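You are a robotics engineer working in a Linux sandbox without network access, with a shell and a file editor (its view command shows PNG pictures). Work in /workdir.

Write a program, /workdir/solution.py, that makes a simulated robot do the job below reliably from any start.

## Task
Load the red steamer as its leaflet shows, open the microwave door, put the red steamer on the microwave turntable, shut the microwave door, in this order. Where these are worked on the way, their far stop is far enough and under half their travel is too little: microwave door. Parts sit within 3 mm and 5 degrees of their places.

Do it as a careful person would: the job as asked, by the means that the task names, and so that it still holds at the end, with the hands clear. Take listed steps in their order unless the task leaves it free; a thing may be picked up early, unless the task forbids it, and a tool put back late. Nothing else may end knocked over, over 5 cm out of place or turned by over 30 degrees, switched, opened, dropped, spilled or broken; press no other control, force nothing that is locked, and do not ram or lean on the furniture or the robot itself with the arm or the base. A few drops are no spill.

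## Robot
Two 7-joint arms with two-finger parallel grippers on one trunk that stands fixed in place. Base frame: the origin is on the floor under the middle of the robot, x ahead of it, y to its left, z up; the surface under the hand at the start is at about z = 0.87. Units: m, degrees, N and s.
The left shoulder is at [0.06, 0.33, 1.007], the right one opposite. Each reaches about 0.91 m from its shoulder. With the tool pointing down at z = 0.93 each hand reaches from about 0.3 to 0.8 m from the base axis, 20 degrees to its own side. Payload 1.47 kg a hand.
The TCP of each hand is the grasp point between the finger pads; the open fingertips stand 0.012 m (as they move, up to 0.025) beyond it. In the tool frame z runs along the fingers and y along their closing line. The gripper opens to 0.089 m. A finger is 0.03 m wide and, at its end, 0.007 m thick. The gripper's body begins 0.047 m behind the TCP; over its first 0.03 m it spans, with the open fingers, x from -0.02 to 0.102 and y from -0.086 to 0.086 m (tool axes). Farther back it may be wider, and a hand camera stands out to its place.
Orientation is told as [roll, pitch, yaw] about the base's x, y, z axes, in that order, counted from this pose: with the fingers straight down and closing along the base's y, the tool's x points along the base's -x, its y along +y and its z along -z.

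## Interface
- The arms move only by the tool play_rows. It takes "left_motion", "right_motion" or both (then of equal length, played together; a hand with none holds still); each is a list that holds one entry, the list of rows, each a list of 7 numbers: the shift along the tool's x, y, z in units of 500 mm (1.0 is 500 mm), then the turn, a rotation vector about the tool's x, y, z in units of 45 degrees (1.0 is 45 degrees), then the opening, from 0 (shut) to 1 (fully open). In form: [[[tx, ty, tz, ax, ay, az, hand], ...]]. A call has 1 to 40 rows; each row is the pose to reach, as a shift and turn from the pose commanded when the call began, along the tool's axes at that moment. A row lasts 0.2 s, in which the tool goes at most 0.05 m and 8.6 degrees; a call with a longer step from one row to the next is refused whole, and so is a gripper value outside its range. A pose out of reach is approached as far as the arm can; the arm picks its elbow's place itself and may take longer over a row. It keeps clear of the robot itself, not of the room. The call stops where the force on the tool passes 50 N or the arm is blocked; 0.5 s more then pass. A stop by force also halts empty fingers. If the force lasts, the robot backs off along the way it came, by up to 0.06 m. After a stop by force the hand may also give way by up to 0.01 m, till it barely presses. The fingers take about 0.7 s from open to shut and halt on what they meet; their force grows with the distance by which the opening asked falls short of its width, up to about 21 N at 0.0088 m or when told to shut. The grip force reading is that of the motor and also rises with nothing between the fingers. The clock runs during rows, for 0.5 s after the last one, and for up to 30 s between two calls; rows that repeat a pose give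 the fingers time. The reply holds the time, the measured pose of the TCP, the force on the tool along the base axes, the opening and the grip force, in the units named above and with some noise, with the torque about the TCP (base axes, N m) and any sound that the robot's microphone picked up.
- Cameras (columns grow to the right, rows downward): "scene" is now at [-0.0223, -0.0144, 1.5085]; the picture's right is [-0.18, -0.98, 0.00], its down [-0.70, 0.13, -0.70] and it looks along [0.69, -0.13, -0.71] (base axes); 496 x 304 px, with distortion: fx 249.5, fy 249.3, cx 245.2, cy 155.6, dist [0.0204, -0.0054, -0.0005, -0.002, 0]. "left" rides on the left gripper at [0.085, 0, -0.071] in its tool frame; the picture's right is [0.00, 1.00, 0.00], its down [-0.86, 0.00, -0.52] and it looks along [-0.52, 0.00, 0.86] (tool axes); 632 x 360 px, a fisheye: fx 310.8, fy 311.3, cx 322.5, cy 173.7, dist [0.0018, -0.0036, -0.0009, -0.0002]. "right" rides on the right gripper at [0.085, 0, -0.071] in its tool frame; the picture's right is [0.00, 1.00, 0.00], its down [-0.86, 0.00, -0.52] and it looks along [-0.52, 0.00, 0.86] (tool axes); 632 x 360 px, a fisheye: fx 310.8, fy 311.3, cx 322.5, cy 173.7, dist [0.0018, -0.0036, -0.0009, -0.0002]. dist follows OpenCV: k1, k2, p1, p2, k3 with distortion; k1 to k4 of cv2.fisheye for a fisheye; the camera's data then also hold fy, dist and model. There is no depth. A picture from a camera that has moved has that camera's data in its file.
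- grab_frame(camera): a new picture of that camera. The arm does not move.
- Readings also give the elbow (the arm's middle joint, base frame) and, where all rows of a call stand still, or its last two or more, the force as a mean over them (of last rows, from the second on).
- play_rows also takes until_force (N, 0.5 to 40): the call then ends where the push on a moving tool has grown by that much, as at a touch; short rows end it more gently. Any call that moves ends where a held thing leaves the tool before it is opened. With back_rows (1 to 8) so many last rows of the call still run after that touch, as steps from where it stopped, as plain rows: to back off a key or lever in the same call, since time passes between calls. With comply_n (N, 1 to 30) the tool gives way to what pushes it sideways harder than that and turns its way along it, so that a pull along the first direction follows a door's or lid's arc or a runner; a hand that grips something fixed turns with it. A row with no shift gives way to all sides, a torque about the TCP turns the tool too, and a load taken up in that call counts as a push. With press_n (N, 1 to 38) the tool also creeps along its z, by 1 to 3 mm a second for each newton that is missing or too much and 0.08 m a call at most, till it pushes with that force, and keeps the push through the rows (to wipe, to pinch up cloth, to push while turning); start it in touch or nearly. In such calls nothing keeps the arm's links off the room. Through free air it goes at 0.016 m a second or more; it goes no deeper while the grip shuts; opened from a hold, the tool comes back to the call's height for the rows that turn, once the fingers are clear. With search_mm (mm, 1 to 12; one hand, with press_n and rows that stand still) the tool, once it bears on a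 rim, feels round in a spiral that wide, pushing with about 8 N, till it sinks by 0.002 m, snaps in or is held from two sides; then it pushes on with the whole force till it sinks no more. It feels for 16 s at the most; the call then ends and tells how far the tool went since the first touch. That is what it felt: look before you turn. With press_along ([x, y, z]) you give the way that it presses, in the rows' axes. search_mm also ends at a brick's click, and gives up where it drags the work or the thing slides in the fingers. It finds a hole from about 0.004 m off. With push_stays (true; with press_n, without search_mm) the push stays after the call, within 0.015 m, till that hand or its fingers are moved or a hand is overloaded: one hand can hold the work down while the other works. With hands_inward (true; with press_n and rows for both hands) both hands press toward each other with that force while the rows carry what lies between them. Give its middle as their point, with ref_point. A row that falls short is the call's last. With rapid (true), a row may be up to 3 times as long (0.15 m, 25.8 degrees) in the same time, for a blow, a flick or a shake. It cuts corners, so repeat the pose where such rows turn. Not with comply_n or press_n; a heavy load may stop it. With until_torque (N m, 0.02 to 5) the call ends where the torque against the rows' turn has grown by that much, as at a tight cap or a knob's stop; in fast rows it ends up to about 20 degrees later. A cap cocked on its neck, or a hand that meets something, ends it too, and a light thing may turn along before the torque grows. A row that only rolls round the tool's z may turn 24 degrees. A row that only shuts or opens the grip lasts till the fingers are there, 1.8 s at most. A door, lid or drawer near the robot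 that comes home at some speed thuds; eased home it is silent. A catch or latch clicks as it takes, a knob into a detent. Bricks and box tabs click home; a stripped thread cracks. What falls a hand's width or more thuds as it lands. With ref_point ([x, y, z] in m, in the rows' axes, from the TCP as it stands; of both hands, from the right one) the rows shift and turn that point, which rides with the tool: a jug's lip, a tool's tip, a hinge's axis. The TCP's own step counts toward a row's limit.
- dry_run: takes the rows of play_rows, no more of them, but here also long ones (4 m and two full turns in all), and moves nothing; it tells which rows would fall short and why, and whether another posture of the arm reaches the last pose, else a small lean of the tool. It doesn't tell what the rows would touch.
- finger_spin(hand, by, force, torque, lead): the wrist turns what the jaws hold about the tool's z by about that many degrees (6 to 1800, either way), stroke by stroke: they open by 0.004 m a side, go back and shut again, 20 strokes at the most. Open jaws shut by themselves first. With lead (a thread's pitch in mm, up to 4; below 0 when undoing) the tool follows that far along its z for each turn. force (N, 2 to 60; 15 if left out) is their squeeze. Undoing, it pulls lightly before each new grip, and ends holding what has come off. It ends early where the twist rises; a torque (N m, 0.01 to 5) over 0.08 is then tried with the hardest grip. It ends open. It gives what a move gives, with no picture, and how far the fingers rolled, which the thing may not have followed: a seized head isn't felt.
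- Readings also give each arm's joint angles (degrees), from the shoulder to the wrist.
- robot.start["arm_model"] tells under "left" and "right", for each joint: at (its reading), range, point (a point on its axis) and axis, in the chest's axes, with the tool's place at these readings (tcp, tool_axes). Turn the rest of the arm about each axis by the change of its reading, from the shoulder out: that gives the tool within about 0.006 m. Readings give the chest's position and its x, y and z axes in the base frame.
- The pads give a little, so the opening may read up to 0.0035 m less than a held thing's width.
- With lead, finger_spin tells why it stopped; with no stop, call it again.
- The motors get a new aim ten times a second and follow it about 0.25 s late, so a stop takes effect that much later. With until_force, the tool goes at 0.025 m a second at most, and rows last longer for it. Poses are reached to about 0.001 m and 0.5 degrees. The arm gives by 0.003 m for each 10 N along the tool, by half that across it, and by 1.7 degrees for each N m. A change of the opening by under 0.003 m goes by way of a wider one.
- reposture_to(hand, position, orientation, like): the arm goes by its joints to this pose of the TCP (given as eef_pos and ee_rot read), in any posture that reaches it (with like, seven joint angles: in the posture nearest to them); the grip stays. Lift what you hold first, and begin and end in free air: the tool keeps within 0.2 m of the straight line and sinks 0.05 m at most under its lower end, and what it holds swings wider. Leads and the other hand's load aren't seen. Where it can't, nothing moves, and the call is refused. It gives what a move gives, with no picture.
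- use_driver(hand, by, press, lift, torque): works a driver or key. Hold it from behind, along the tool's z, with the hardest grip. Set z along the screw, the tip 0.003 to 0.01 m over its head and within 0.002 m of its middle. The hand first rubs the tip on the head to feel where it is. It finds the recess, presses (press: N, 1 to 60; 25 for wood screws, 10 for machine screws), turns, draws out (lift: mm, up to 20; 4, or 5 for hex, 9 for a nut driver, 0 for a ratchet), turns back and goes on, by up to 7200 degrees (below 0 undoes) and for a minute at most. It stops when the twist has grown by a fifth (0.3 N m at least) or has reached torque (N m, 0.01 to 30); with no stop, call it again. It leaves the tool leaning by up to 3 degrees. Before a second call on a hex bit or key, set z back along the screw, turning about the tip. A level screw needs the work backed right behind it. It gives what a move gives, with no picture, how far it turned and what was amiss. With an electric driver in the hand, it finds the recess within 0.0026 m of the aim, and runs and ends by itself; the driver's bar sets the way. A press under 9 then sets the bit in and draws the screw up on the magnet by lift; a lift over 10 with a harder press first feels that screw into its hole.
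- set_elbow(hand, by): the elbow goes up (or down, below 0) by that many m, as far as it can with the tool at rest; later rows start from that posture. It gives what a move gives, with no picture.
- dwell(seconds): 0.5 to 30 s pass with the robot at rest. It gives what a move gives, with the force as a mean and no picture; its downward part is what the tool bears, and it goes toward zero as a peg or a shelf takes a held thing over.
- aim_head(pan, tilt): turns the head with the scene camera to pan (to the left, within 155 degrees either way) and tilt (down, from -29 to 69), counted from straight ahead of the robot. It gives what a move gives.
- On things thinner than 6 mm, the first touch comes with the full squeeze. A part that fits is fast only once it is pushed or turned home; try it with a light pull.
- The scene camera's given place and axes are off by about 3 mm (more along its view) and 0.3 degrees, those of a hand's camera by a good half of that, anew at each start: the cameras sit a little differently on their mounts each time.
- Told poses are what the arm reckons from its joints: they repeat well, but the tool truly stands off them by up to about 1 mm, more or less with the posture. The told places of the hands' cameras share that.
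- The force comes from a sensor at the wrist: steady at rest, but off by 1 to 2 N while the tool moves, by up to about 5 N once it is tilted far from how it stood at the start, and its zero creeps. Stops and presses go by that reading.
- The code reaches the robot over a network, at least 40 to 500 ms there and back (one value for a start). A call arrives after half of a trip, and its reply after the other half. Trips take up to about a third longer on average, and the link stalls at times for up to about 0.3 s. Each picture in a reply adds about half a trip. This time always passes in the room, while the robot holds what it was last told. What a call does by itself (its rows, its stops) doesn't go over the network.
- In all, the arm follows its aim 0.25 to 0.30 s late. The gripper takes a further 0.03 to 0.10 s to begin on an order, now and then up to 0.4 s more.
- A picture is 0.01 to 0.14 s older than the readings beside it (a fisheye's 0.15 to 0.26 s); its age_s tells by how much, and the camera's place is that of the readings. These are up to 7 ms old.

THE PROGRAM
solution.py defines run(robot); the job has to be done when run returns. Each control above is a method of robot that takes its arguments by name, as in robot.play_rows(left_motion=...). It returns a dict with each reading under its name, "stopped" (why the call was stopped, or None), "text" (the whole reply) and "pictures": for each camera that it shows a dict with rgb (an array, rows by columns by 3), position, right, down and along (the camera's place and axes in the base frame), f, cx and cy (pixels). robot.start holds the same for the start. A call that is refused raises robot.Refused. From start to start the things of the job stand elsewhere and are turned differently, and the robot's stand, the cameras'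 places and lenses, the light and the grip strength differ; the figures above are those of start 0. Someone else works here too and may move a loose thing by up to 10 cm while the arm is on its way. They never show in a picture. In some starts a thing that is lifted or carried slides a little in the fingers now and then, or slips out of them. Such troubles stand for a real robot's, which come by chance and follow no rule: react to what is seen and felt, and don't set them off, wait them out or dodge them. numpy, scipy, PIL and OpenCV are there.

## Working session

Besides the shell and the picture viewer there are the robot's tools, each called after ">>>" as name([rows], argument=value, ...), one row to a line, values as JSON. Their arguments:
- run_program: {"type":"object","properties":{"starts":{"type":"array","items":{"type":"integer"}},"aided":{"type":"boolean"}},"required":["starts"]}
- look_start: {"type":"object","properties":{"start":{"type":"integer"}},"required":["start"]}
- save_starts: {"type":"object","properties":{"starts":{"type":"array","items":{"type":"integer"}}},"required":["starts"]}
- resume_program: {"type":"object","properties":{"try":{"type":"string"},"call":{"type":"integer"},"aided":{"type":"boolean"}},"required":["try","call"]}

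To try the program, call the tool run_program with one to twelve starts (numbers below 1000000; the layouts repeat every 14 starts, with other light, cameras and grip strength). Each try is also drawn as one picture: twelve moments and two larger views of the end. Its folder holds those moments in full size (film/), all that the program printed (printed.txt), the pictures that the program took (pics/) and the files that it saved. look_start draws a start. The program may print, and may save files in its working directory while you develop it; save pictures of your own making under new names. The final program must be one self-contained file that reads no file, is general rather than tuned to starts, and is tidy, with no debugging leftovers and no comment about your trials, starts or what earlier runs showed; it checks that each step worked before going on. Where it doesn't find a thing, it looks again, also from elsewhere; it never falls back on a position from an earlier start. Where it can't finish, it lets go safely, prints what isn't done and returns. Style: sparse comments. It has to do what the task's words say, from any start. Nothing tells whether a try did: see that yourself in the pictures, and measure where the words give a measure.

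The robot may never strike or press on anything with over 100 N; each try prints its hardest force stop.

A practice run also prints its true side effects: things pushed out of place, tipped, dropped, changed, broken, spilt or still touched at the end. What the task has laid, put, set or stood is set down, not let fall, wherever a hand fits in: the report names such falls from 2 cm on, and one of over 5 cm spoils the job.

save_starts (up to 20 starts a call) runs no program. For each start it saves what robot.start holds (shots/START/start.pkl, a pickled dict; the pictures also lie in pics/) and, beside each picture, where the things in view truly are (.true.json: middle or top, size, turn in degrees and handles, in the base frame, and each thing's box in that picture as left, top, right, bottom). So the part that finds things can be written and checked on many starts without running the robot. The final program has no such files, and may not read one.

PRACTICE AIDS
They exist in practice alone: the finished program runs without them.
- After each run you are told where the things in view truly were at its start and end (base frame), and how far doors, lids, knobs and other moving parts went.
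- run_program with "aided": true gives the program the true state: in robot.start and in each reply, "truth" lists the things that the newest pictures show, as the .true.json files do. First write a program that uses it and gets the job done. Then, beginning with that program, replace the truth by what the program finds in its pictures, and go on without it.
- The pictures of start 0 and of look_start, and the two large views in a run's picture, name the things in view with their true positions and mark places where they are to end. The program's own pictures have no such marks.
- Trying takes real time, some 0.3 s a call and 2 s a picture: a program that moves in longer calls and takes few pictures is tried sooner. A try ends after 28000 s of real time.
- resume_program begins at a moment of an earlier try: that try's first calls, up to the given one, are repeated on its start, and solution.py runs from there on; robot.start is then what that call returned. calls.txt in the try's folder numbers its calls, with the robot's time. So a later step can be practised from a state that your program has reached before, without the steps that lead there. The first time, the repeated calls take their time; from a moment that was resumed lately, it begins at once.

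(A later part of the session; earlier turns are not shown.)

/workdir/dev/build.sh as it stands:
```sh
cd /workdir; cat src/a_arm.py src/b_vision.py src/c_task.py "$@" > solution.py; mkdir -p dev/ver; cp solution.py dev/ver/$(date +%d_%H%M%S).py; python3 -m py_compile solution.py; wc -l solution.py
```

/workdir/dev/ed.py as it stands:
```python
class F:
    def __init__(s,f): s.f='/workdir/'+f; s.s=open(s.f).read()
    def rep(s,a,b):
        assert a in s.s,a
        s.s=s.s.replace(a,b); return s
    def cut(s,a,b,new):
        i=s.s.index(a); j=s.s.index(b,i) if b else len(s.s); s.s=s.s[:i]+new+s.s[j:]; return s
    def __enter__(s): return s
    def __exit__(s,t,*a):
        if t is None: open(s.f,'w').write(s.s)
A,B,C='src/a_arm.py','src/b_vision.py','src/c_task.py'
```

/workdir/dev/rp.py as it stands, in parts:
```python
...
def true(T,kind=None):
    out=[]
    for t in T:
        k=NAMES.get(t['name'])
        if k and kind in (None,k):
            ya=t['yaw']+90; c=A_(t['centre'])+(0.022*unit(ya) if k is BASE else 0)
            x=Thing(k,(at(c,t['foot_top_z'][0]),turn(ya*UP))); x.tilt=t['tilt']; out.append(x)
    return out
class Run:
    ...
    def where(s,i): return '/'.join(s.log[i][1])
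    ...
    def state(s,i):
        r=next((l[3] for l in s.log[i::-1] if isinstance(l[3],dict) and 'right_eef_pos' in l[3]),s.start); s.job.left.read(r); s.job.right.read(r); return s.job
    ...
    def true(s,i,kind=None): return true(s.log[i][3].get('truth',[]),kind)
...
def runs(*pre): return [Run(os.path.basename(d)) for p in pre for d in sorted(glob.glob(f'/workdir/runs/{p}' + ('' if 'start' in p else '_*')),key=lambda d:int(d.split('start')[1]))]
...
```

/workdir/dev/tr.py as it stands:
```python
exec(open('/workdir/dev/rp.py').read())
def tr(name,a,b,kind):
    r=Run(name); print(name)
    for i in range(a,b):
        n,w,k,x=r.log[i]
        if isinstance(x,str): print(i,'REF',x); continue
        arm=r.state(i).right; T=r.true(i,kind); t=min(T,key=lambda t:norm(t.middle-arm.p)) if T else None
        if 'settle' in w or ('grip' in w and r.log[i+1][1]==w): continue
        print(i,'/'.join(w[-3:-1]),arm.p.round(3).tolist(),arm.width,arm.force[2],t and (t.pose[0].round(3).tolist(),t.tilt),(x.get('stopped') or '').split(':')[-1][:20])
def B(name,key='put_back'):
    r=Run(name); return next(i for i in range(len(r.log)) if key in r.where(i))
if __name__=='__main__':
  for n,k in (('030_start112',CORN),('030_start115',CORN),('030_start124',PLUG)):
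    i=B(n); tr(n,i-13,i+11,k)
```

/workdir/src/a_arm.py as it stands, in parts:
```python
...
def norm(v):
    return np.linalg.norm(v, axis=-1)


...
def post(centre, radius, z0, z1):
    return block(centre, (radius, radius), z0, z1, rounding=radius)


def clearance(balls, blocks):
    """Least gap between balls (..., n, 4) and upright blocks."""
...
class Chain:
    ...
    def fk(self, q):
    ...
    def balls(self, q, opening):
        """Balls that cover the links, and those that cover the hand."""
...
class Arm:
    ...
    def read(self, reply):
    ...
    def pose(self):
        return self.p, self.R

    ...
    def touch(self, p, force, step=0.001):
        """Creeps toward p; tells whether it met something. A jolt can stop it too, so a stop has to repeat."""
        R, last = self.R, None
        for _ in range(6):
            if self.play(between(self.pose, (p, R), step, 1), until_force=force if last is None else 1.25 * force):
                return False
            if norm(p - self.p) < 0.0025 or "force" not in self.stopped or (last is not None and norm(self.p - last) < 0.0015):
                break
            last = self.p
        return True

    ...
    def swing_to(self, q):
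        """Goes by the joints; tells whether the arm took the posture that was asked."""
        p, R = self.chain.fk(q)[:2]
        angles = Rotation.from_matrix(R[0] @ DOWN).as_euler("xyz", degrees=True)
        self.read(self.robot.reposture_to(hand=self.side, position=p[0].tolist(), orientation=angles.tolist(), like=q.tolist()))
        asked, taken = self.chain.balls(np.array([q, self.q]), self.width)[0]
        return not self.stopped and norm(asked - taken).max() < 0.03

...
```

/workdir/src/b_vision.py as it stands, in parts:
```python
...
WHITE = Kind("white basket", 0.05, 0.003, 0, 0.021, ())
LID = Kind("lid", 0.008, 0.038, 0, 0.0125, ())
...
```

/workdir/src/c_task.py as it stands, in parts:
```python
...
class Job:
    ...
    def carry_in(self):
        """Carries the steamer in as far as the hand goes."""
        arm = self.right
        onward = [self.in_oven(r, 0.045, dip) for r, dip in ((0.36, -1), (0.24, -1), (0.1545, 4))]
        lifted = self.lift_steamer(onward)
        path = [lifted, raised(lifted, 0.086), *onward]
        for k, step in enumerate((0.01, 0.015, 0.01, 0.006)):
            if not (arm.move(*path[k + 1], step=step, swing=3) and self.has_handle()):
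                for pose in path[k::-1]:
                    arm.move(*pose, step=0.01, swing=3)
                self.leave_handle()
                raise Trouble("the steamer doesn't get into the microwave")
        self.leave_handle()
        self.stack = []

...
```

```bash
cd /workdir; export OMP_NUM_THREADS=1; cat > /tmp/a.py <<'E'
__name__='x'; exec(open('/workdir/dev/tr.py').read())
for r in runs('030_start115','030_start117','030_start118','030_start124'):
    print(r.name)
    I=[i for i in range(len(r.log)) if 'unlatch/travel' in r.where(i)] if '124' not in r.name else range(122,128)
    for i in I:
        n,w,k,x=r.log[i]
        if 'like' in k: print(i,np.round(k['position'],3),np.round(k['orientation']),np.round(k['like']),x if isinstance(x,str) else np.round(x[k['hand']+'_joint angles']))
tr('030_start118',386,412,LID)
r=Run('030_start118'); print([(t.kind.name,t.pose[0],t.yaw,t.tilt) for t in r.true(408) if t.kind in (WHITE,LID)])
print(r.job.left.chain.low,r.job.left.chain.high)
E
python3 /tmp/a.py
```

```text
030_start115
452 [0.26 0.32 1.39] [-12.  22. 147.] [ 10. -38.  -1.  78.  -4. 114. -23.] [  8. -38.  -1.  78.  -3. 114. -24.]
453 [0.385 0.026 1.365] [-41.  73.  51.] [ 17. -28.  -1. 111.  74.  72. -90.] it found no way there; nothing moved
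454 [0.359 0.048 1.254] [ 5. 63. 79.] [ 14. -20.  -3. 112.  62.  94. -91.] [ 15. -20.  -3. 112.  62.  94. -91.]
455 [0.496 0.038 1.046] [-135.   80.  -20.] [  19.   -3.   -4.  146.  127.   73. -158.] [  19.   -3.   -4.  146.  127.   73. -158.]
456 [0.52  0.103 1.046] [  0.  80. 143.] [  23.  -18.    0.  145.  152.   30. -157.] [  21.  -18.    2.  145.  152.   30. -157.]
030_start117
421 [ 0.234 -0.091  1.377] [-23.  60.  34.] [ 23. -14.  12.  88.  65.  92. -86.] it found no way there; nothing moved
422 [ 0.234 -0.091  1.377] [-23.  60.  34.] [ 23. -14.  12.  88.  65.  92. -86.] it found no way there; nothing moved
423 [ 0.218 -0.102  1.372] [-63.  60.  -1.] [  34.  -23.    6.  106.   77.   77. -107.] it found no way there; nothing moved
424 [ 0.145 -0.075  1.477] [-67.  57. -16.] [ 37. -20.   4.  87.  78.  90. -98.] it found no way there; nothing moved
425 [ 0.268 -0.105  1.201] [33. 55. 93.] [ 22. -11.  15. 110.  65.  85. -77.] [ 24. -11.  13. 110.  65.  85. -77.]
426 [0.52  0.104 1.046] [ -0.  80. 143.] [  38.  -18.  -15.  144.  154.   28. -163.] [  34.  -18.  -10.  144.  153.   28. -162.]
030_start118
470 [0.261 0.32  1.39 ] [-12.  22. 148.] [ 13. -37.  -2.  78.  -5. 115. -22.] [ 13. -37.  -2.  78.  -5. 115. -22.]
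471 [0.379 0.021 1.362] [-38.  73.  54.] [ 18. -28.  -1. 111.  73.  72. -90.] it found no way there; nothing moved
472 [0.38  0.021 1.361] [-38.  73.  54.] [ 18. -27.  -1. 111.  73.  72. -90.] it found no way there; nothing moved
473 [0.348 0.04  1.249] [ 7. 61. 79.] [ 16. -20.  -3. 112.  60.  94. -90.] [ 16. -20.  -3. 112.  61.  94. -90.]
474 [0.492 0.031 1.046] [-134.   80.  -20.] [  20.   -4.   -4.  145.  126.   73. -157.] [  20.   -3.   -4.  145.  126.   73. -157.]
475 [0.522 0.104 1.046] [ -0.  80. 143.] [  23.  -18.    0.  145.  152.   30. -157.] [  21.  -18.    2.  145.  152.   30. -157.]
030_start124
122 [ 0.485 -0.182  0.972] [-43. -15. 159.] [ -7.  -7.   7. 132.  53.  63.  -2.] [ -1.  -7.   1. 132.  53.  62.  -2.]
123 [ 0.488 -0.132  0.976] [  -0.   60. -150.] [  -1.  -19.   30.  145.  143.   12. -137.] it found no way there; nothing moved
124 [ 0.488 -0.132  0.976] [  -0.   60. -150.] [  -1.  -19.   30.  145.  143.   12. -137.] it found no way there; nothing moved
125 [ 0.52  -0.136  0.972] [-55.  12. 166.] [ -1.  -6.   9. 137.  80.  48. -42.] [  4.  -6.   4. 137.  79.  47. -42.]
126 [ 0.488 -0.132  0.976] [  -0.   60. -150.] [  -1.  -19.   30.  145.  143.   12. -137.] [  -1.  -19.   30.  145.  142.   12. -136.]
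030_start118
386 transfer/pick [0.325, -0.78, 0.971] 0.052 0.5 ([0.323, -0.78, 0.874], 0) 
387 pick/touch [0.325, -0.78, 0.912] 0.052 0.5 ([0.323, -0.78, 0.874], 0) 
391 pick/grip [0.325, -0.78, 0.912] 0.038 0.65 ([0.324, -0.779, 0.874], 0) 
392 put/move [0.325, -0.779, 0.982] 0.038 -0.6 ([0.324, -0.779, 0.944], 0) 
393 put/travel [0.298, -0.309, 1.094] 0.0376 -0.3 ([0.298, -0.309, 1.051], 1) 
394 put/still_there [0.298, -0.309, 1.094] 0.0376 -0.3 ([0.299, -0.309, 1.051], 1) 
395 put/move [0.299, -0.21, 1.093] 0.0376 -0.8 ([0.299, -0.21, 1.051], 1) 
396 put/move [0.298, -0.209, 1.054] 0.0376 -0.8 ([0.298, -0.209, 1.012], 1) 
399 lower/touch [0.298, -0.209, 1.032] 0.0376 -0.7 ([0.299, -0.21, 0.99], 1) 
400 lower/touch [0.299, -0.209, 1.029] 0.0376 1.1 ([0.299, -0.21, 0.988], 0)  the force on the to
401 lower/touch [0.299, -0.209, 1.029] 0.0376 0.9 ([0.299, -0.209, 0.987], 0)  the force on the to
402 let_go/grip [0.298, -0.21, 1.028] 0.044 0.55 ([0.298, -0.207, 0.982], 3) 
403 let_go/move [0.298, -0.21, 1.089] 0.044 0.6 ([0.298, -0.207, 0.982], 3) 
404 look/travel [0.266, -0.226, 1.085] 0.044 -0.2 ([0.298, -0.207, 0.982], 3) 
405 look/grip [0.266, -0.226, 1.085] 0.0888 0.12 ([0.298, -0.207, 0.982], 3) 
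406 sits/look [0.266, -0.226, 1.085] 0.0888 0.12 ([0.298, -0.207, 0.982], 3) 
407 look/travel [0.268, -0.186, 1.09] 0.0888 0.5 ([0.298, -0.207, 0.982], 3) 
408 sits/look [0.268, -0.186, 1.09] 0.0888 0.5 ([0.298, -0.207, 0.982], 3) 
409 look/travel [0.255, -0.228, 1.055] 0.0888 0.7 ([0.298, -0.207, 0.982], 3) 
410 look/travel [0.296, -0.242, 1.088] 0.0888 0.9 ([0.298, -0.207, 0.982], 3) 
411 sits/look [0.296, -0.242, 1.088] 0.0888 0.9 ([0.298, -0.207, 0.982], 3) 
[('white basket', array([ 0.298, -0.21 ,  0.938]), np.float64(-91.0), 0), ('lid', array([ 0.298, -0.207,  0.982]), np.float64(88.0), 3)]
[-175. -116. -175.   -3. -175.  -58. -175.] [175. 118. 175. 181. 175. 178. 175.]
```

```bash
cd /workdir; export OMP_NUM_THREADS=1; cat > /tmp/a.py <<'E'
exec(open('/workdir/dev/rp.py').read())
rows=[]
for r in runs('026','030'):
    for i,(n,w,k,x) in enumerate(r.log):
        if n!='reposture_to': continue
        j=r.state(i-1) if i else r.job; a=getattr(j,k['hand']); Q=np.linspace(a.q,k['like'],15); L,P=a.chain.balls(Q,a.width); Bs=np.concatenate([L,P],1)
        head=clearance(Bs,[post((-0.06,0),.1,0,1.6)]); O=np.concatenate(a.other.chain.balls(a.other.q,a.other.width),1)[0]
        oth=(norm(Bs[:,:,None,:3]-O[:,:3])-Bs[:,:,None,3]-O[:,3]).min()
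        own=(norm(P[:, :, None, :3] - L[:, None, :9, :3]) - P[:, :, None, 3] - L[:, None, :9, 3]).min()
        bases=clearance(np.concatenate([L[:, 8:], P], 1),[post(arm.chain.shoulder, 0.11, 0, 1.08) for arm in (a, a.other)]).min()
        p=a.chain.fk(Q)[0]; dev=norm(p-np.linspace(p[0],p[-1],15)).max(); sink=min(p[0,2],p[-1,2])-p[:,2].min()
        rows.append((isinstance(x,str),r.name[9:],i,k['hand'],*np.round([head.min(),oth,own,bases,dev,sink,np.abs(Q[-1]-Q[0]).max(),np.abs(Q[:,5]).min()],3).tolist()))
for x in rows:
    if x[0]: print(x)
ok=np.array([x[4:] for x in rows if not x[0]]); print(len(ok)); print(np.sort(ok,0)[[0,1,2,5,10,30,-30,-10,-3,-1]])
E
python3 /tmp/a.py
```

```text
(True, '104', 538, 'left', 0.159, 0.338, 0.044, 0.275, 0.051, 0.005, 78.141, 72.07)
(True, '104', 539, 'left', 0.159, 0.337, 0.044, 0.275, 0.051, 0.005, 78.022, 72.197)
(True, '105', 32, 'right', 0.086, 0.087, 0.063, 0.237, 0.094, 0.0, 103.468, 35.836)
(True, '111', 438, 'right', 0.112, 0.095, 0.038, 0.15, 0.066, 0.0, 62.453, 100.9)
(True, '111', 440, 'right', 0.111, 0.087, 0.039, 0.157, 0.063, 0.0, 57.497, 101.9)
(True, '111', 441, 'right', 0.095, 0.054, 0.041, 0.187, 0.068, 0.0, 61.616, 101.9)
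(True, '111', 442, 'right', 0.078, 0.077, 0.045, 0.166, 0.065, 0.0, 53.58, 101.9)
(True, '115', 453, 'left', 0.152, 0.341, 0.044, 0.275, 0.049, 0.004, 76.891, 72.048)
(True, '117', 421, 'left', 0.141, 0.191, 0.016, 0.304, 0.06, 0.01, 64.665, 91.752)
(True, '117', 422, 'left', 0.141, 0.191, 0.016, 0.304, 0.06, 0.01, 64.665, 91.752)
(True, '117', 423, 'left', 0.127, 0.169, 0.016, 0.289, 0.065, 0.004, 79.388, 77.324)
(True, '117', 424, 'left', 0.068, 0.205, 0.016, 0.304, 0.08, 0.005, 77.527, 90.054)
(True, '118', 471, 'left', 0.161, 0.333, 0.044, 0.275, 0.052, 0.006, 78.574, 72.313)
(True, '118', 472, 'left', 0.161, 0.333, 0.044, 0.275, 0.052, 0.005, 78.476, 72.389)
(True, '120', 458, 'left', 0.153, 0.341, 0.044, 0.274, 0.049, 0.005, 76.814, 72.032)
(True, '124', 123, 'right', 0.112, 0.415, 0.071, 0.088, 0.08, 0.0, 135.13, 11.731)
(True, '124', 124, 'right', 0.112, 0.415, 0.071, 0.088, 0.08, 0.0, 135.13, 11.731)
(True, '125', 444, 'left', 0.149, 0.348, 0.044, 0.274, 0.048, 0.003, 75.865, 72.249)
2657
[[  0.008   0.064   0.014  -0.012   0.      0.      0.1     0.39 ]
 [  0.009   0.064   0.015  -0.011   0.      0.      0.114   0.484]
 [  0.009   0.065   0.015  -0.011   0.      0.      0.156   0.552]
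 [  0.011   0.065   0.016  -0.009   0.      0.      0.205   0.63 ]
 [  0.013   0.067   0.016  -0.006   0.      0.      0.238   0.757]
 [  0.018   0.101   0.016   0.006   0.      0.      0.398   7.6  ]
 [  0.23    0.519   0.074   0.33    0.132   0.01  155.854 114.405]
 [  0.256   0.528   0.075   0.353   0.135   0.018 186.918 125.4  ]
 [  0.27    0.595   0.075   0.383   0.139   0.019 207.41  148.515]
 [  0.273   0.6     0.075   0.392   0.14    0.019 211.543 148.515]]
```

```bash
cd /workdir; export OMP_NUM_THREADS=1; cat > /tmp/e.py <<'E'
exec(open('/workdir/dev/ed.py').read())
with F(A) as f:
    f.rep('''        R, last = self.R, None
''','''        R, last, before, way = self.R, None, self.force, p - self.p
''')
    f.rep('''1.25 * force):
                return False''','''1.25 * force):
                return (before - self.force) @ way > 0.7 * force * norm(way)''')
with F(C) as f:
    f.rep('(0.1545, 4))]','(0.1545, 6.6))]')
    f.rep('''"""Carries the steamer in as far as the hand goes."""''','''"""Carries the steamer in as far as the hand goes, and tilts it as it will rest there, on the turntable's rim."""''')
E
python3 /tmp/e.py; cat > dev/e19.py <<'E'


def run(robot):
    j=Job(robot); a=j.left; q0=a.q.copy(); print(q0)
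    def go(q):
        try: ok=a.swing_to(np.array(q,float)); print(np.round(q),ok,a.q.round()); return True
        except robot.Refused as e: print(np.round(q),'refused'); return False
    for goal in ([23,-14,12,88,65,92,-86],[17,-28,-1,111,74,72,-90]):
        if not go(goal):
            for q in np.linspace(a.q,goal,5)[1:]: go(q)
        go((a.q+q0)/2); go(q0)
E
sh dev/build.sh dev/e19.py
```

```text
1443 solution.py
```

>>> resume_program(try="030_start117", call=421, aided=true)

```text
start 117: the program ran to its end; ended at 768 s after 14 calls; force stops 0; side effects: none; picture: runs/032_start117/film.png
truly, at the start (base frame, m): red steamer middle [0.327, -0.304, 0.885], turned -93.0 degrees; green steamer basket middle [0.304, -0.481, 0.899], turned -91.0 degrees; corn piece middle [0.487, -0.293, 0.89], turned 25.0 degrees; corn piece middle [0.635, -0.141, 0.89], turned 150.0 degrees; corn piece middle [0.753, -0.215, 0.886], turned -157.0 degrees; corn piece middle [0.634, -0.321, 0.89], turned 17.0 degrees; white steamer basket middle [0.301, -0.651, 0.899], turned -91.0 degrees; dumpling middle [0.555, -0.134, 0.889], turned -90.0 degrees; dumpling middle [0.555, -0.195, 0.889], turned -90.0 degrees; dumpling middle [0.623, -0.228, 0.889], turned 165.0 degrees; dumpling middle [0.737, -0.301, 0.885], turned 14.0 degrees; red steamer lid middle [0.298, -0.821, 0.888], turned -91.0 degrees; white vent plug middle [0.474, -0.193, 0.887], turned 27.0 degrees; microwave door middle [0.638, 0.254, 1.039], turned to 0.0 degrees (shut 0.0, open 100.0); power level key middle [0.615, 0.02, 1.096], slid to -0.0 (shut 0.0, open 0.001); one key middle [0.615, 0.034, 1.076], slid to -0.0 (shut 0.0, open 0.001)
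truly, at the end (base frame, m): red steamer middle [0.295, -0.191, 0.885], turned 180.0 degrees; green steamer basket middle [0.294, -0.212, 0.919], turned -90.0 degrees; corn piece middle [0.261, -0.179, 0.92], turned -37.0 degrees; corn piece middle [0.327, -0.179, 0.92], turned -179.0 degrees; corn piece middle [0.262, -0.244, 0.92], turned 62.0 degrees; white steamer basket middle [0.293, -0.211, 0.963], turned 0.0 degrees; dumpling middle [0.326, -0.245, 0.963], turned -150.0 degrees; dumpling middle [0.259, -0.245, 0.963], turned -76.0 degrees; dumpling middle [0.326, -0.179, 0.963], turned -165.0 degrees; dumpling middle [0.26, -0.178, 0.963], turned 149.0 degrees; red steamer lid middle [0.293, -0.212, 0.996], turned 0.0 degrees; white vent plug middle [0.293, -0.212, 1.011], turned 43.0 degrees; microwave door middle [0.638, 0.254, 1.039], turned to 0.0 degrees (shut 0.0, open 100.0); long steamer tray middle [0.301, -0.651, 0.876], turned -91.0 degrees; mug middle [0.545, -0.58, 0.917], turned 160.0 degrees; mug middle [0.53, -0.44, 0.917], turned -125.0 degrees
truly, parts that move: microwave door turns from 0 (shut) to 100 (open) degrees: 0 at the start, 0 to 0 on the way, 0 at the end; power level key slides from 0 (shut) to 1 (open) mm: -0 at the start, -0 to -0 on the way, -0 at the end; one key slides from 0 (shut) to 1 (open) mm: -0 at the start, -0 to -0 on the way, -0 at the end; reheat key slides from 0 (shut) to 1 (open) mm: -0 at the start, -0 to -0 on the way, -0 at the end; hot drink key slides from 0 (shut) to 1 (open) mm: -0 at the start, -0 to -0 on the way, -0 at the end; four key slides from 0 (shut) to 1 (open) mm: -0 at the start, -0 to -0 on the way, -0 at the end; nine key slides from 0 (shut) to 1 (open) mm: -0 at the start, -0 to -0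 on the way, -0 at the end; eight key slides from 0 (shut) to 1 (open) mm: -0 at the start, -0 to -0 on the way, -0 at the end
[  2.2  -8.2   0.5  39.9   0.2 148.2 -27.4]
[ 23 -14  12  88  65  92 -86] refused
[  7. -10.   3.  52.  16. 134. -42.] True [  9.  -9.   2.  52.  16. 134. -42.]
[ 13. -11.   6.  64.  33. 120. -57.] True [ 15. -11.   5.  64.  32. 120. -56.]
[ 18. -13.   9.  76.  49. 106. -71.] True [ 21. -12.   7.  75.  48. 106. -71.]
[ 23. -14.  12.  88.  65.  92. -86.] True [ 26. -14.  10.  88.  64.  92. -86.]
[ 14. -11.   5.  64.  32. 120. -56.] True [ 16. -11.   4.  64.  32. 120. -56.]
[  2.  -8.   0.  40.   0. 148. -27.] True [  4.  -8.  -1.  40.  -0. 148. -27.]
[ 17 -28  -1 111  74  72 -90] refused
[  8. -13.  -1.  58.  18. 129. -43.] True [ 10. -13.  -2.  58.  17. 129. -42.]
[ 11. -18.  -1.  76.  37. 110. -59.] True [ 12. -18.  -2.  75.  36. 110. -58.]
[ 14. -23.  -1.  93.  55.  91. -74.] False [-49. -31.  31.  91.  81. 116. -82.]
[ 17. -28.  -1. 111.  74.  72. -90.] False [ -11.    2.   21.   76. -106.  -79.   93.]
[ -4.  -3.  11.  58. -53.  34.  33.] True [-10.  -3.  16.  58. -53.  34.  33.]
[  2.  -8.   0.  40.   0. 148. -27.] True [ -5.  -8.   6.  39.   1. 149. -29.]
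```

```bash
cd /workdir; export OMP_NUM_THREADS=1; cat > dev/flip.py <<'E'
exec(open('/workdir/dev/rp.py').read())
N=0
for r in runs(*sys.argv[1:]):
    for i,(n,w,k,x) in enumerate(r.log):
        if n!='reposture_to' or isinstance(x,str): continue
        N+=1; q=A_(x[k['hand']+'_joint angles']); a=getattr(r.state(i-1) if i else r.job,k['hand']); L=a.chain.balls(A_([q,k['like']]),0)[0]
        if norm(L[0]-L[1]).max()>.03 or abs(q[6]-k['like'][6])>90: print(r.name,i,'/'.join(w[1:-2]),k['hand'],a.q.round(),np.round(k['like']),q.round(),np.round(k['position'],2),norm(L[0]-L[1]).max().round(2))
print(N)
E
python3 dev/flip.py 026 030
```

```text
026_start98 444 open_door/push_door left [  8.  -8.  -4.  39.  -1. 149. -26.] [ 29.  -6.   0.  98. -13.  45.  18.] [ 22.  -9.   1.  88. -10.  64.  10.] [0.59 0.07 1.25] 0.1
026_start98 454 open_door/push_door left [  9.  -8.  -4.  40.  -1. 148. -26.] [ 29.  -6.   0.  98. -13.  45.  18.] [ 20.  -8.   2.  84. -10.  70.   8.] [0.59 0.07 1.25] 0.11
026_start99 435 open_door/push_door left [  6.  -8.  -2.  40.  -0. 148. -27.] [ 29.  -4.   0.  95. -14.  45.  20.] [ 20. -10.   1.  87. -11.  66.  10.] [0.6  0.07 1.25] 0.11
026_start99 449 open_door/push_door left [  7.  -8.  -3.  39.  -1. 149. -26.] [ 29.  -4.   0.  95. -14.  45.  20.] [11. -5.  7. 74. -8. 83.  2.] [0.6  0.07 1.25] 0.15
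026_start100 416 fill/find/survey/look right [ 32. -26.   4. 110. -36.  62.  80.] [  6. -15.  -0. 110.   0.  29.  -0.] [ 12. -18.   1. 110.  -8.  36.  18.] [ 0.63 -0.27  1.28] 0.05
026_start100 501 open_door/push_door left [ 11.  -8.  -6.  40.  -1. 148. -25.] [ 29.  -3.   0.  95. -14.  45.  19.] [15. -4.  5. 74. -8. 83.  3.] [0.6  0.07 1.25] 0.14
026_start100 511 open_door/push_door left [ 10.  -8.  -5.  40.  -1. 148. -26.] [ 29.  -3.   0.  95. -14.  45.  19.] [14. -4.  6. 74. -8. 83.  3.] [0.6  0.07 1.25] 0.14
026_start101 456 open_door/unlatch left [ 14. -37.  -2.  78.  -6. 115. -21.] [ 19. -28.  -1. 111.  73.  72. -89.] [149. -54. -43.  73. 140. -63. 159.] [0.38 0.02 1.36] 0.32
026_start102 466 open_door/push_door left [  9.  -8.  -4.  40.  -1. 148. -26.] [ 29.  -5.   0.  96. -13.  45.  19.] [13. -5.  7. 76. -8. 81.  4.] [0.6  0.07 1.25] 0.14
026_start102 477 open_door/push_door left [  8.  -8.  -4.  40.  -1. 148. -26.] [ 29.  -5.   0.  96. -13.  45.  19.] [12. -5.  7. 76. -8. 81.  3.] [0.6  0.07 1.25] 0.14
026_start104 25 prepare/calibrate/look right [ 50. -48.  -2. 148. -33.  80.  94.] [116. -77. -40. 154. -64. 118. 125.] [109. -72. -39. 154. -62. 111. 122.] [ 0.32 -0.23  0.98] 0.04
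026_start104 26 prepare/calibrate/look right [109. -72. -39. 154. -62. 111. 122.] [116. -77. -40. 154. -64. 118. 125.] [109. -72. -39. 154. -62. 111. 122.] [ 0.32 -0.23  0.98] 0.04
026_start104 27 prepare/calibrate/look right [109. -72. -39. 154. -62. 111. 122.] [111. -74. -39. 154. -63. 113. 123.] [105. -69. -37. 155. -61. 107. 120.] [ 0.32 -0.23  0.98] 0.04
026_start104 415 fill/find/survey/look right [ 42. -18.   3. 105. -37.  60.  80.] [ 21.  -9.   0. 101. -27.  38.  48.] [ 19. -11.   4. 107. -36.  33.  53.] [ 0.62 -0.16  1.28] 0.04
026_start108 23 prepare/calibrate/look right [ 44. -48.  -2. 150. -33.  78.  94.] [103. -72. -40. 155. -64. 109. 122.] [ 97. -68. -38. 156. -61. 103. 119.] [ 0.33 -0.25  0.97] 0.04
026_start108 24 prepare/calibrate/look right [ 97. -68. -38. 156. -61. 103. 119.] [103. -72. -40. 155. -64. 109. 122.] [ 97. -68. -38. 156. -61. 103. 119.] [ 0.33 -0.25  0.97] 0.04
026_start108 26 prepare/calibrate/look right [ 96. -67. -38. 156. -61. 102. 119.] [103. -72. -40. 155. -64. 109. 122.] [ 97. -68. -38. 156. -61. 103. 119.] [ 0.33 -0.25  0.97] 0.04
026_start108 453 open_door/push_door left [  5.  -8.  -2.  40.  -0. 148. -27.] [21. -1.  0. 93. -5. 44.  7.] [10. -4.  8. 89. -4. 53.  4.] [0.64 0.12 1.25] 0.05
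026_start109 23 prepare/calibrate/look right [ 23. -49.  -0. 150. -32.  80.  94.] [ 90. -78. -40. 155. -64. 118. 126.] [ 84. -73. -39. 155. -62. 112. 123.] [ 0.33 -0.35  0.98] 0.04
026_start109 24 prepare/calibrate/look right [ 84. -73. -39. 155. -62. 112. 123.] [ 90. -78. -40. 155. -64. 118. 126.] [ 84. -73. -39. 155. -62. 112. 123.] [ 0.33 -0.35  0.98] 0.04
026_start109 26 prepare/calibrate/look right [ 82. -72. -38. 155. -62. 109. 122.] [ 90. -78. -40. 155. -64. 118. 126.] [ 84. -73. -39. 155. -62. 111. 123.] [ 0.33 -0.35  0.98] 0.04
026_start109 450 open_door/push_door left [  7.  -8.  -3.  40.  -0. 148. -26.] [ 29.  -4.   0.  95. -14.  45.  19.] [11. -4.  8. 73. -8. 84.  2.] [0.6  0.07 1.25] 0.15
026_start109 461 open_door/push_door left [  6.  -8.  -2.  40.  -1. 148. -26.] [ 29.  -4.   0.  95. -14.  45.  19.] [10. -9.  8. 84. -8. 70.  7.] [0.6  0.07 1.25] 0.12
026_start110 510 open_door/push_door left [ 10.  -8.  -5.  39.  -1. 149. -26.] [ 29.  -5.   0.  96. -14.  45.  20.] [14. -5.  6. 76. -8. 80.  4.] [0.6  0.07 1.25] 0.14
026_start110 522 open_door/push_door left [  9.  -9.  -4.  40.  -1. 148. -26.] [ 29.  -5.   0.  96. -14.  45.  20.] [13. -9.  7. 86. -9. 67.  8.] [0.6  0.07 1.25] 0.11
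030_start117 25 prepare/calibrate/look right [ 38. -50.  -0. 150. -32.  80.  93.] [109. -81. -40. 154. -65. 122. 128.] [102. -76. -39. 155. -63. 116. 125.] [ 0.32 -0.28  0.98] 0.04
030_start117 26 prepare/calibrate/look right [102. -76. -39. 155. -63. 116. 125.] [109. -81. -40. 154. -65. 122. 128.] [102. -76. -39. 155. -63. 116. 125.] [ 0.32 -0.28  0.98] 0.04
030_start117 27 prepare/calibrate/look right [102. -76. -39. 155. -63. 116. 125.] [104. -77. -39. 155. -63. 117. 126.] [ 98. -73. -38. 155. -61. 111. 122.] [ 0.32 -0.28  0.98] 0.04
030_start118 25 prepare/calibrate/look right [ 50. -48.  -2. 149. -33.  79.  94.] [112. -75. -40. 155. -64. 113. 124.] [106. -70. -38. 155. -62. 107. 121.] [ 0.32 -0.23  0.98] 0.04
030_start118 26 prepare/calibrate/look right [106. -70. -38. 155. -62. 107. 121.] [112. -75. -40. 155. -64. 113. 124.] [106. -70. -38. 155. -62. 107. 121.] [ 0.32 -0.23  0.98] 0.04
030_start118 27 prepare/calibrate/look right [106. -70. -38. 155. -62. 107. 121.] [108. -71. -39. 155. -62. 109. 122.] [102. -67. -36. 156. -60. 103. 119.] [ 0.32 -0.23  0.98] 0.04
030_start120 26 prepare/calibrate/look right [ 46. -47.  -2. 149. -33.  78.  94.] [105. -71. -40. 155. -64. 108. 121.] [ 99. -67. -38. 155. -61. 102. 118.] [ 0.33 -0.24  0.98] 0.04
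030_start120 27 prepare/calibrate/look right [ 99. -67. -38. 155. -61. 102. 118.] [105. -71. -40. 155. -64. 108. 121.] [ 99. -66. -38. 155. -61. 102. 118.] [ 0.33 -0.24  0.98] 0.04
030_start120 29 prepare/calibrate/look right [ 97. -65. -37. 155. -60. 101. 118.] [105. -71. -40. 155. -64. 108. 121.] [ 99. -66. -38. 155. -61. 102. 118.] [ 0.33 -0.24  0.98] 0.04
030_start123 24 prepare/calibrate/look right [ 23. -49.  -1. 150. -32.  80.  94.] [ 90. -78. -40. 155. -64. 118. 126.] [ 84. -74. -39. 155. -62. 112. 124.] [ 0.33 -0.35  0.98] 0.04
030_start123 25 prepare/calibrate/look right [ 84. -74. -39. 155. -62. 112. 124.] [ 90. -78. -40. 155. -64. 118. 126.] [ 84. -74. -39. 155. -62. 112. 124.] [ 0.33 -0.35  0.98] 0.04
030_start123 27 prepare/calibrate/look right [ 82. -72. -38. 156. -62. 110. 122.] [ 90. -78. -40. 155. -64. 118. 126.] [ 84. -74. -38. 155. -62. 112. 123.] [ 0.33 -0.35  0.98] 0.04
030_start125 24 prepare/calibrate/look right [ 48. -51.  -1. 151. -32.  82.  95.] [126. -89. -40. 154. -65. 132. 134.] [119. -84. -40. 155. -64. 125. 130.] [ 0.31 -0.24  0.98] 0.05
030_start125 25 prepare/calibrate/look right [119. -84. -40. 155. -64. 125. 130.] [126. -89. -40. 154. -65. 132. 134.] [119. -83. -40. 155. -64. 125. 130.] [ 0.31 -0.24  0.98] 0.05
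030_start125 26 prepare/calibrate/look right [119. -83. -40. 155. -64. 125. 130.] [121. -85. -40. 155. -64. 127. 131.] [114. -80. -39. 156. -63. 120. 128.] [ 0.31 -0.24  0.98] 0.04
2657
```

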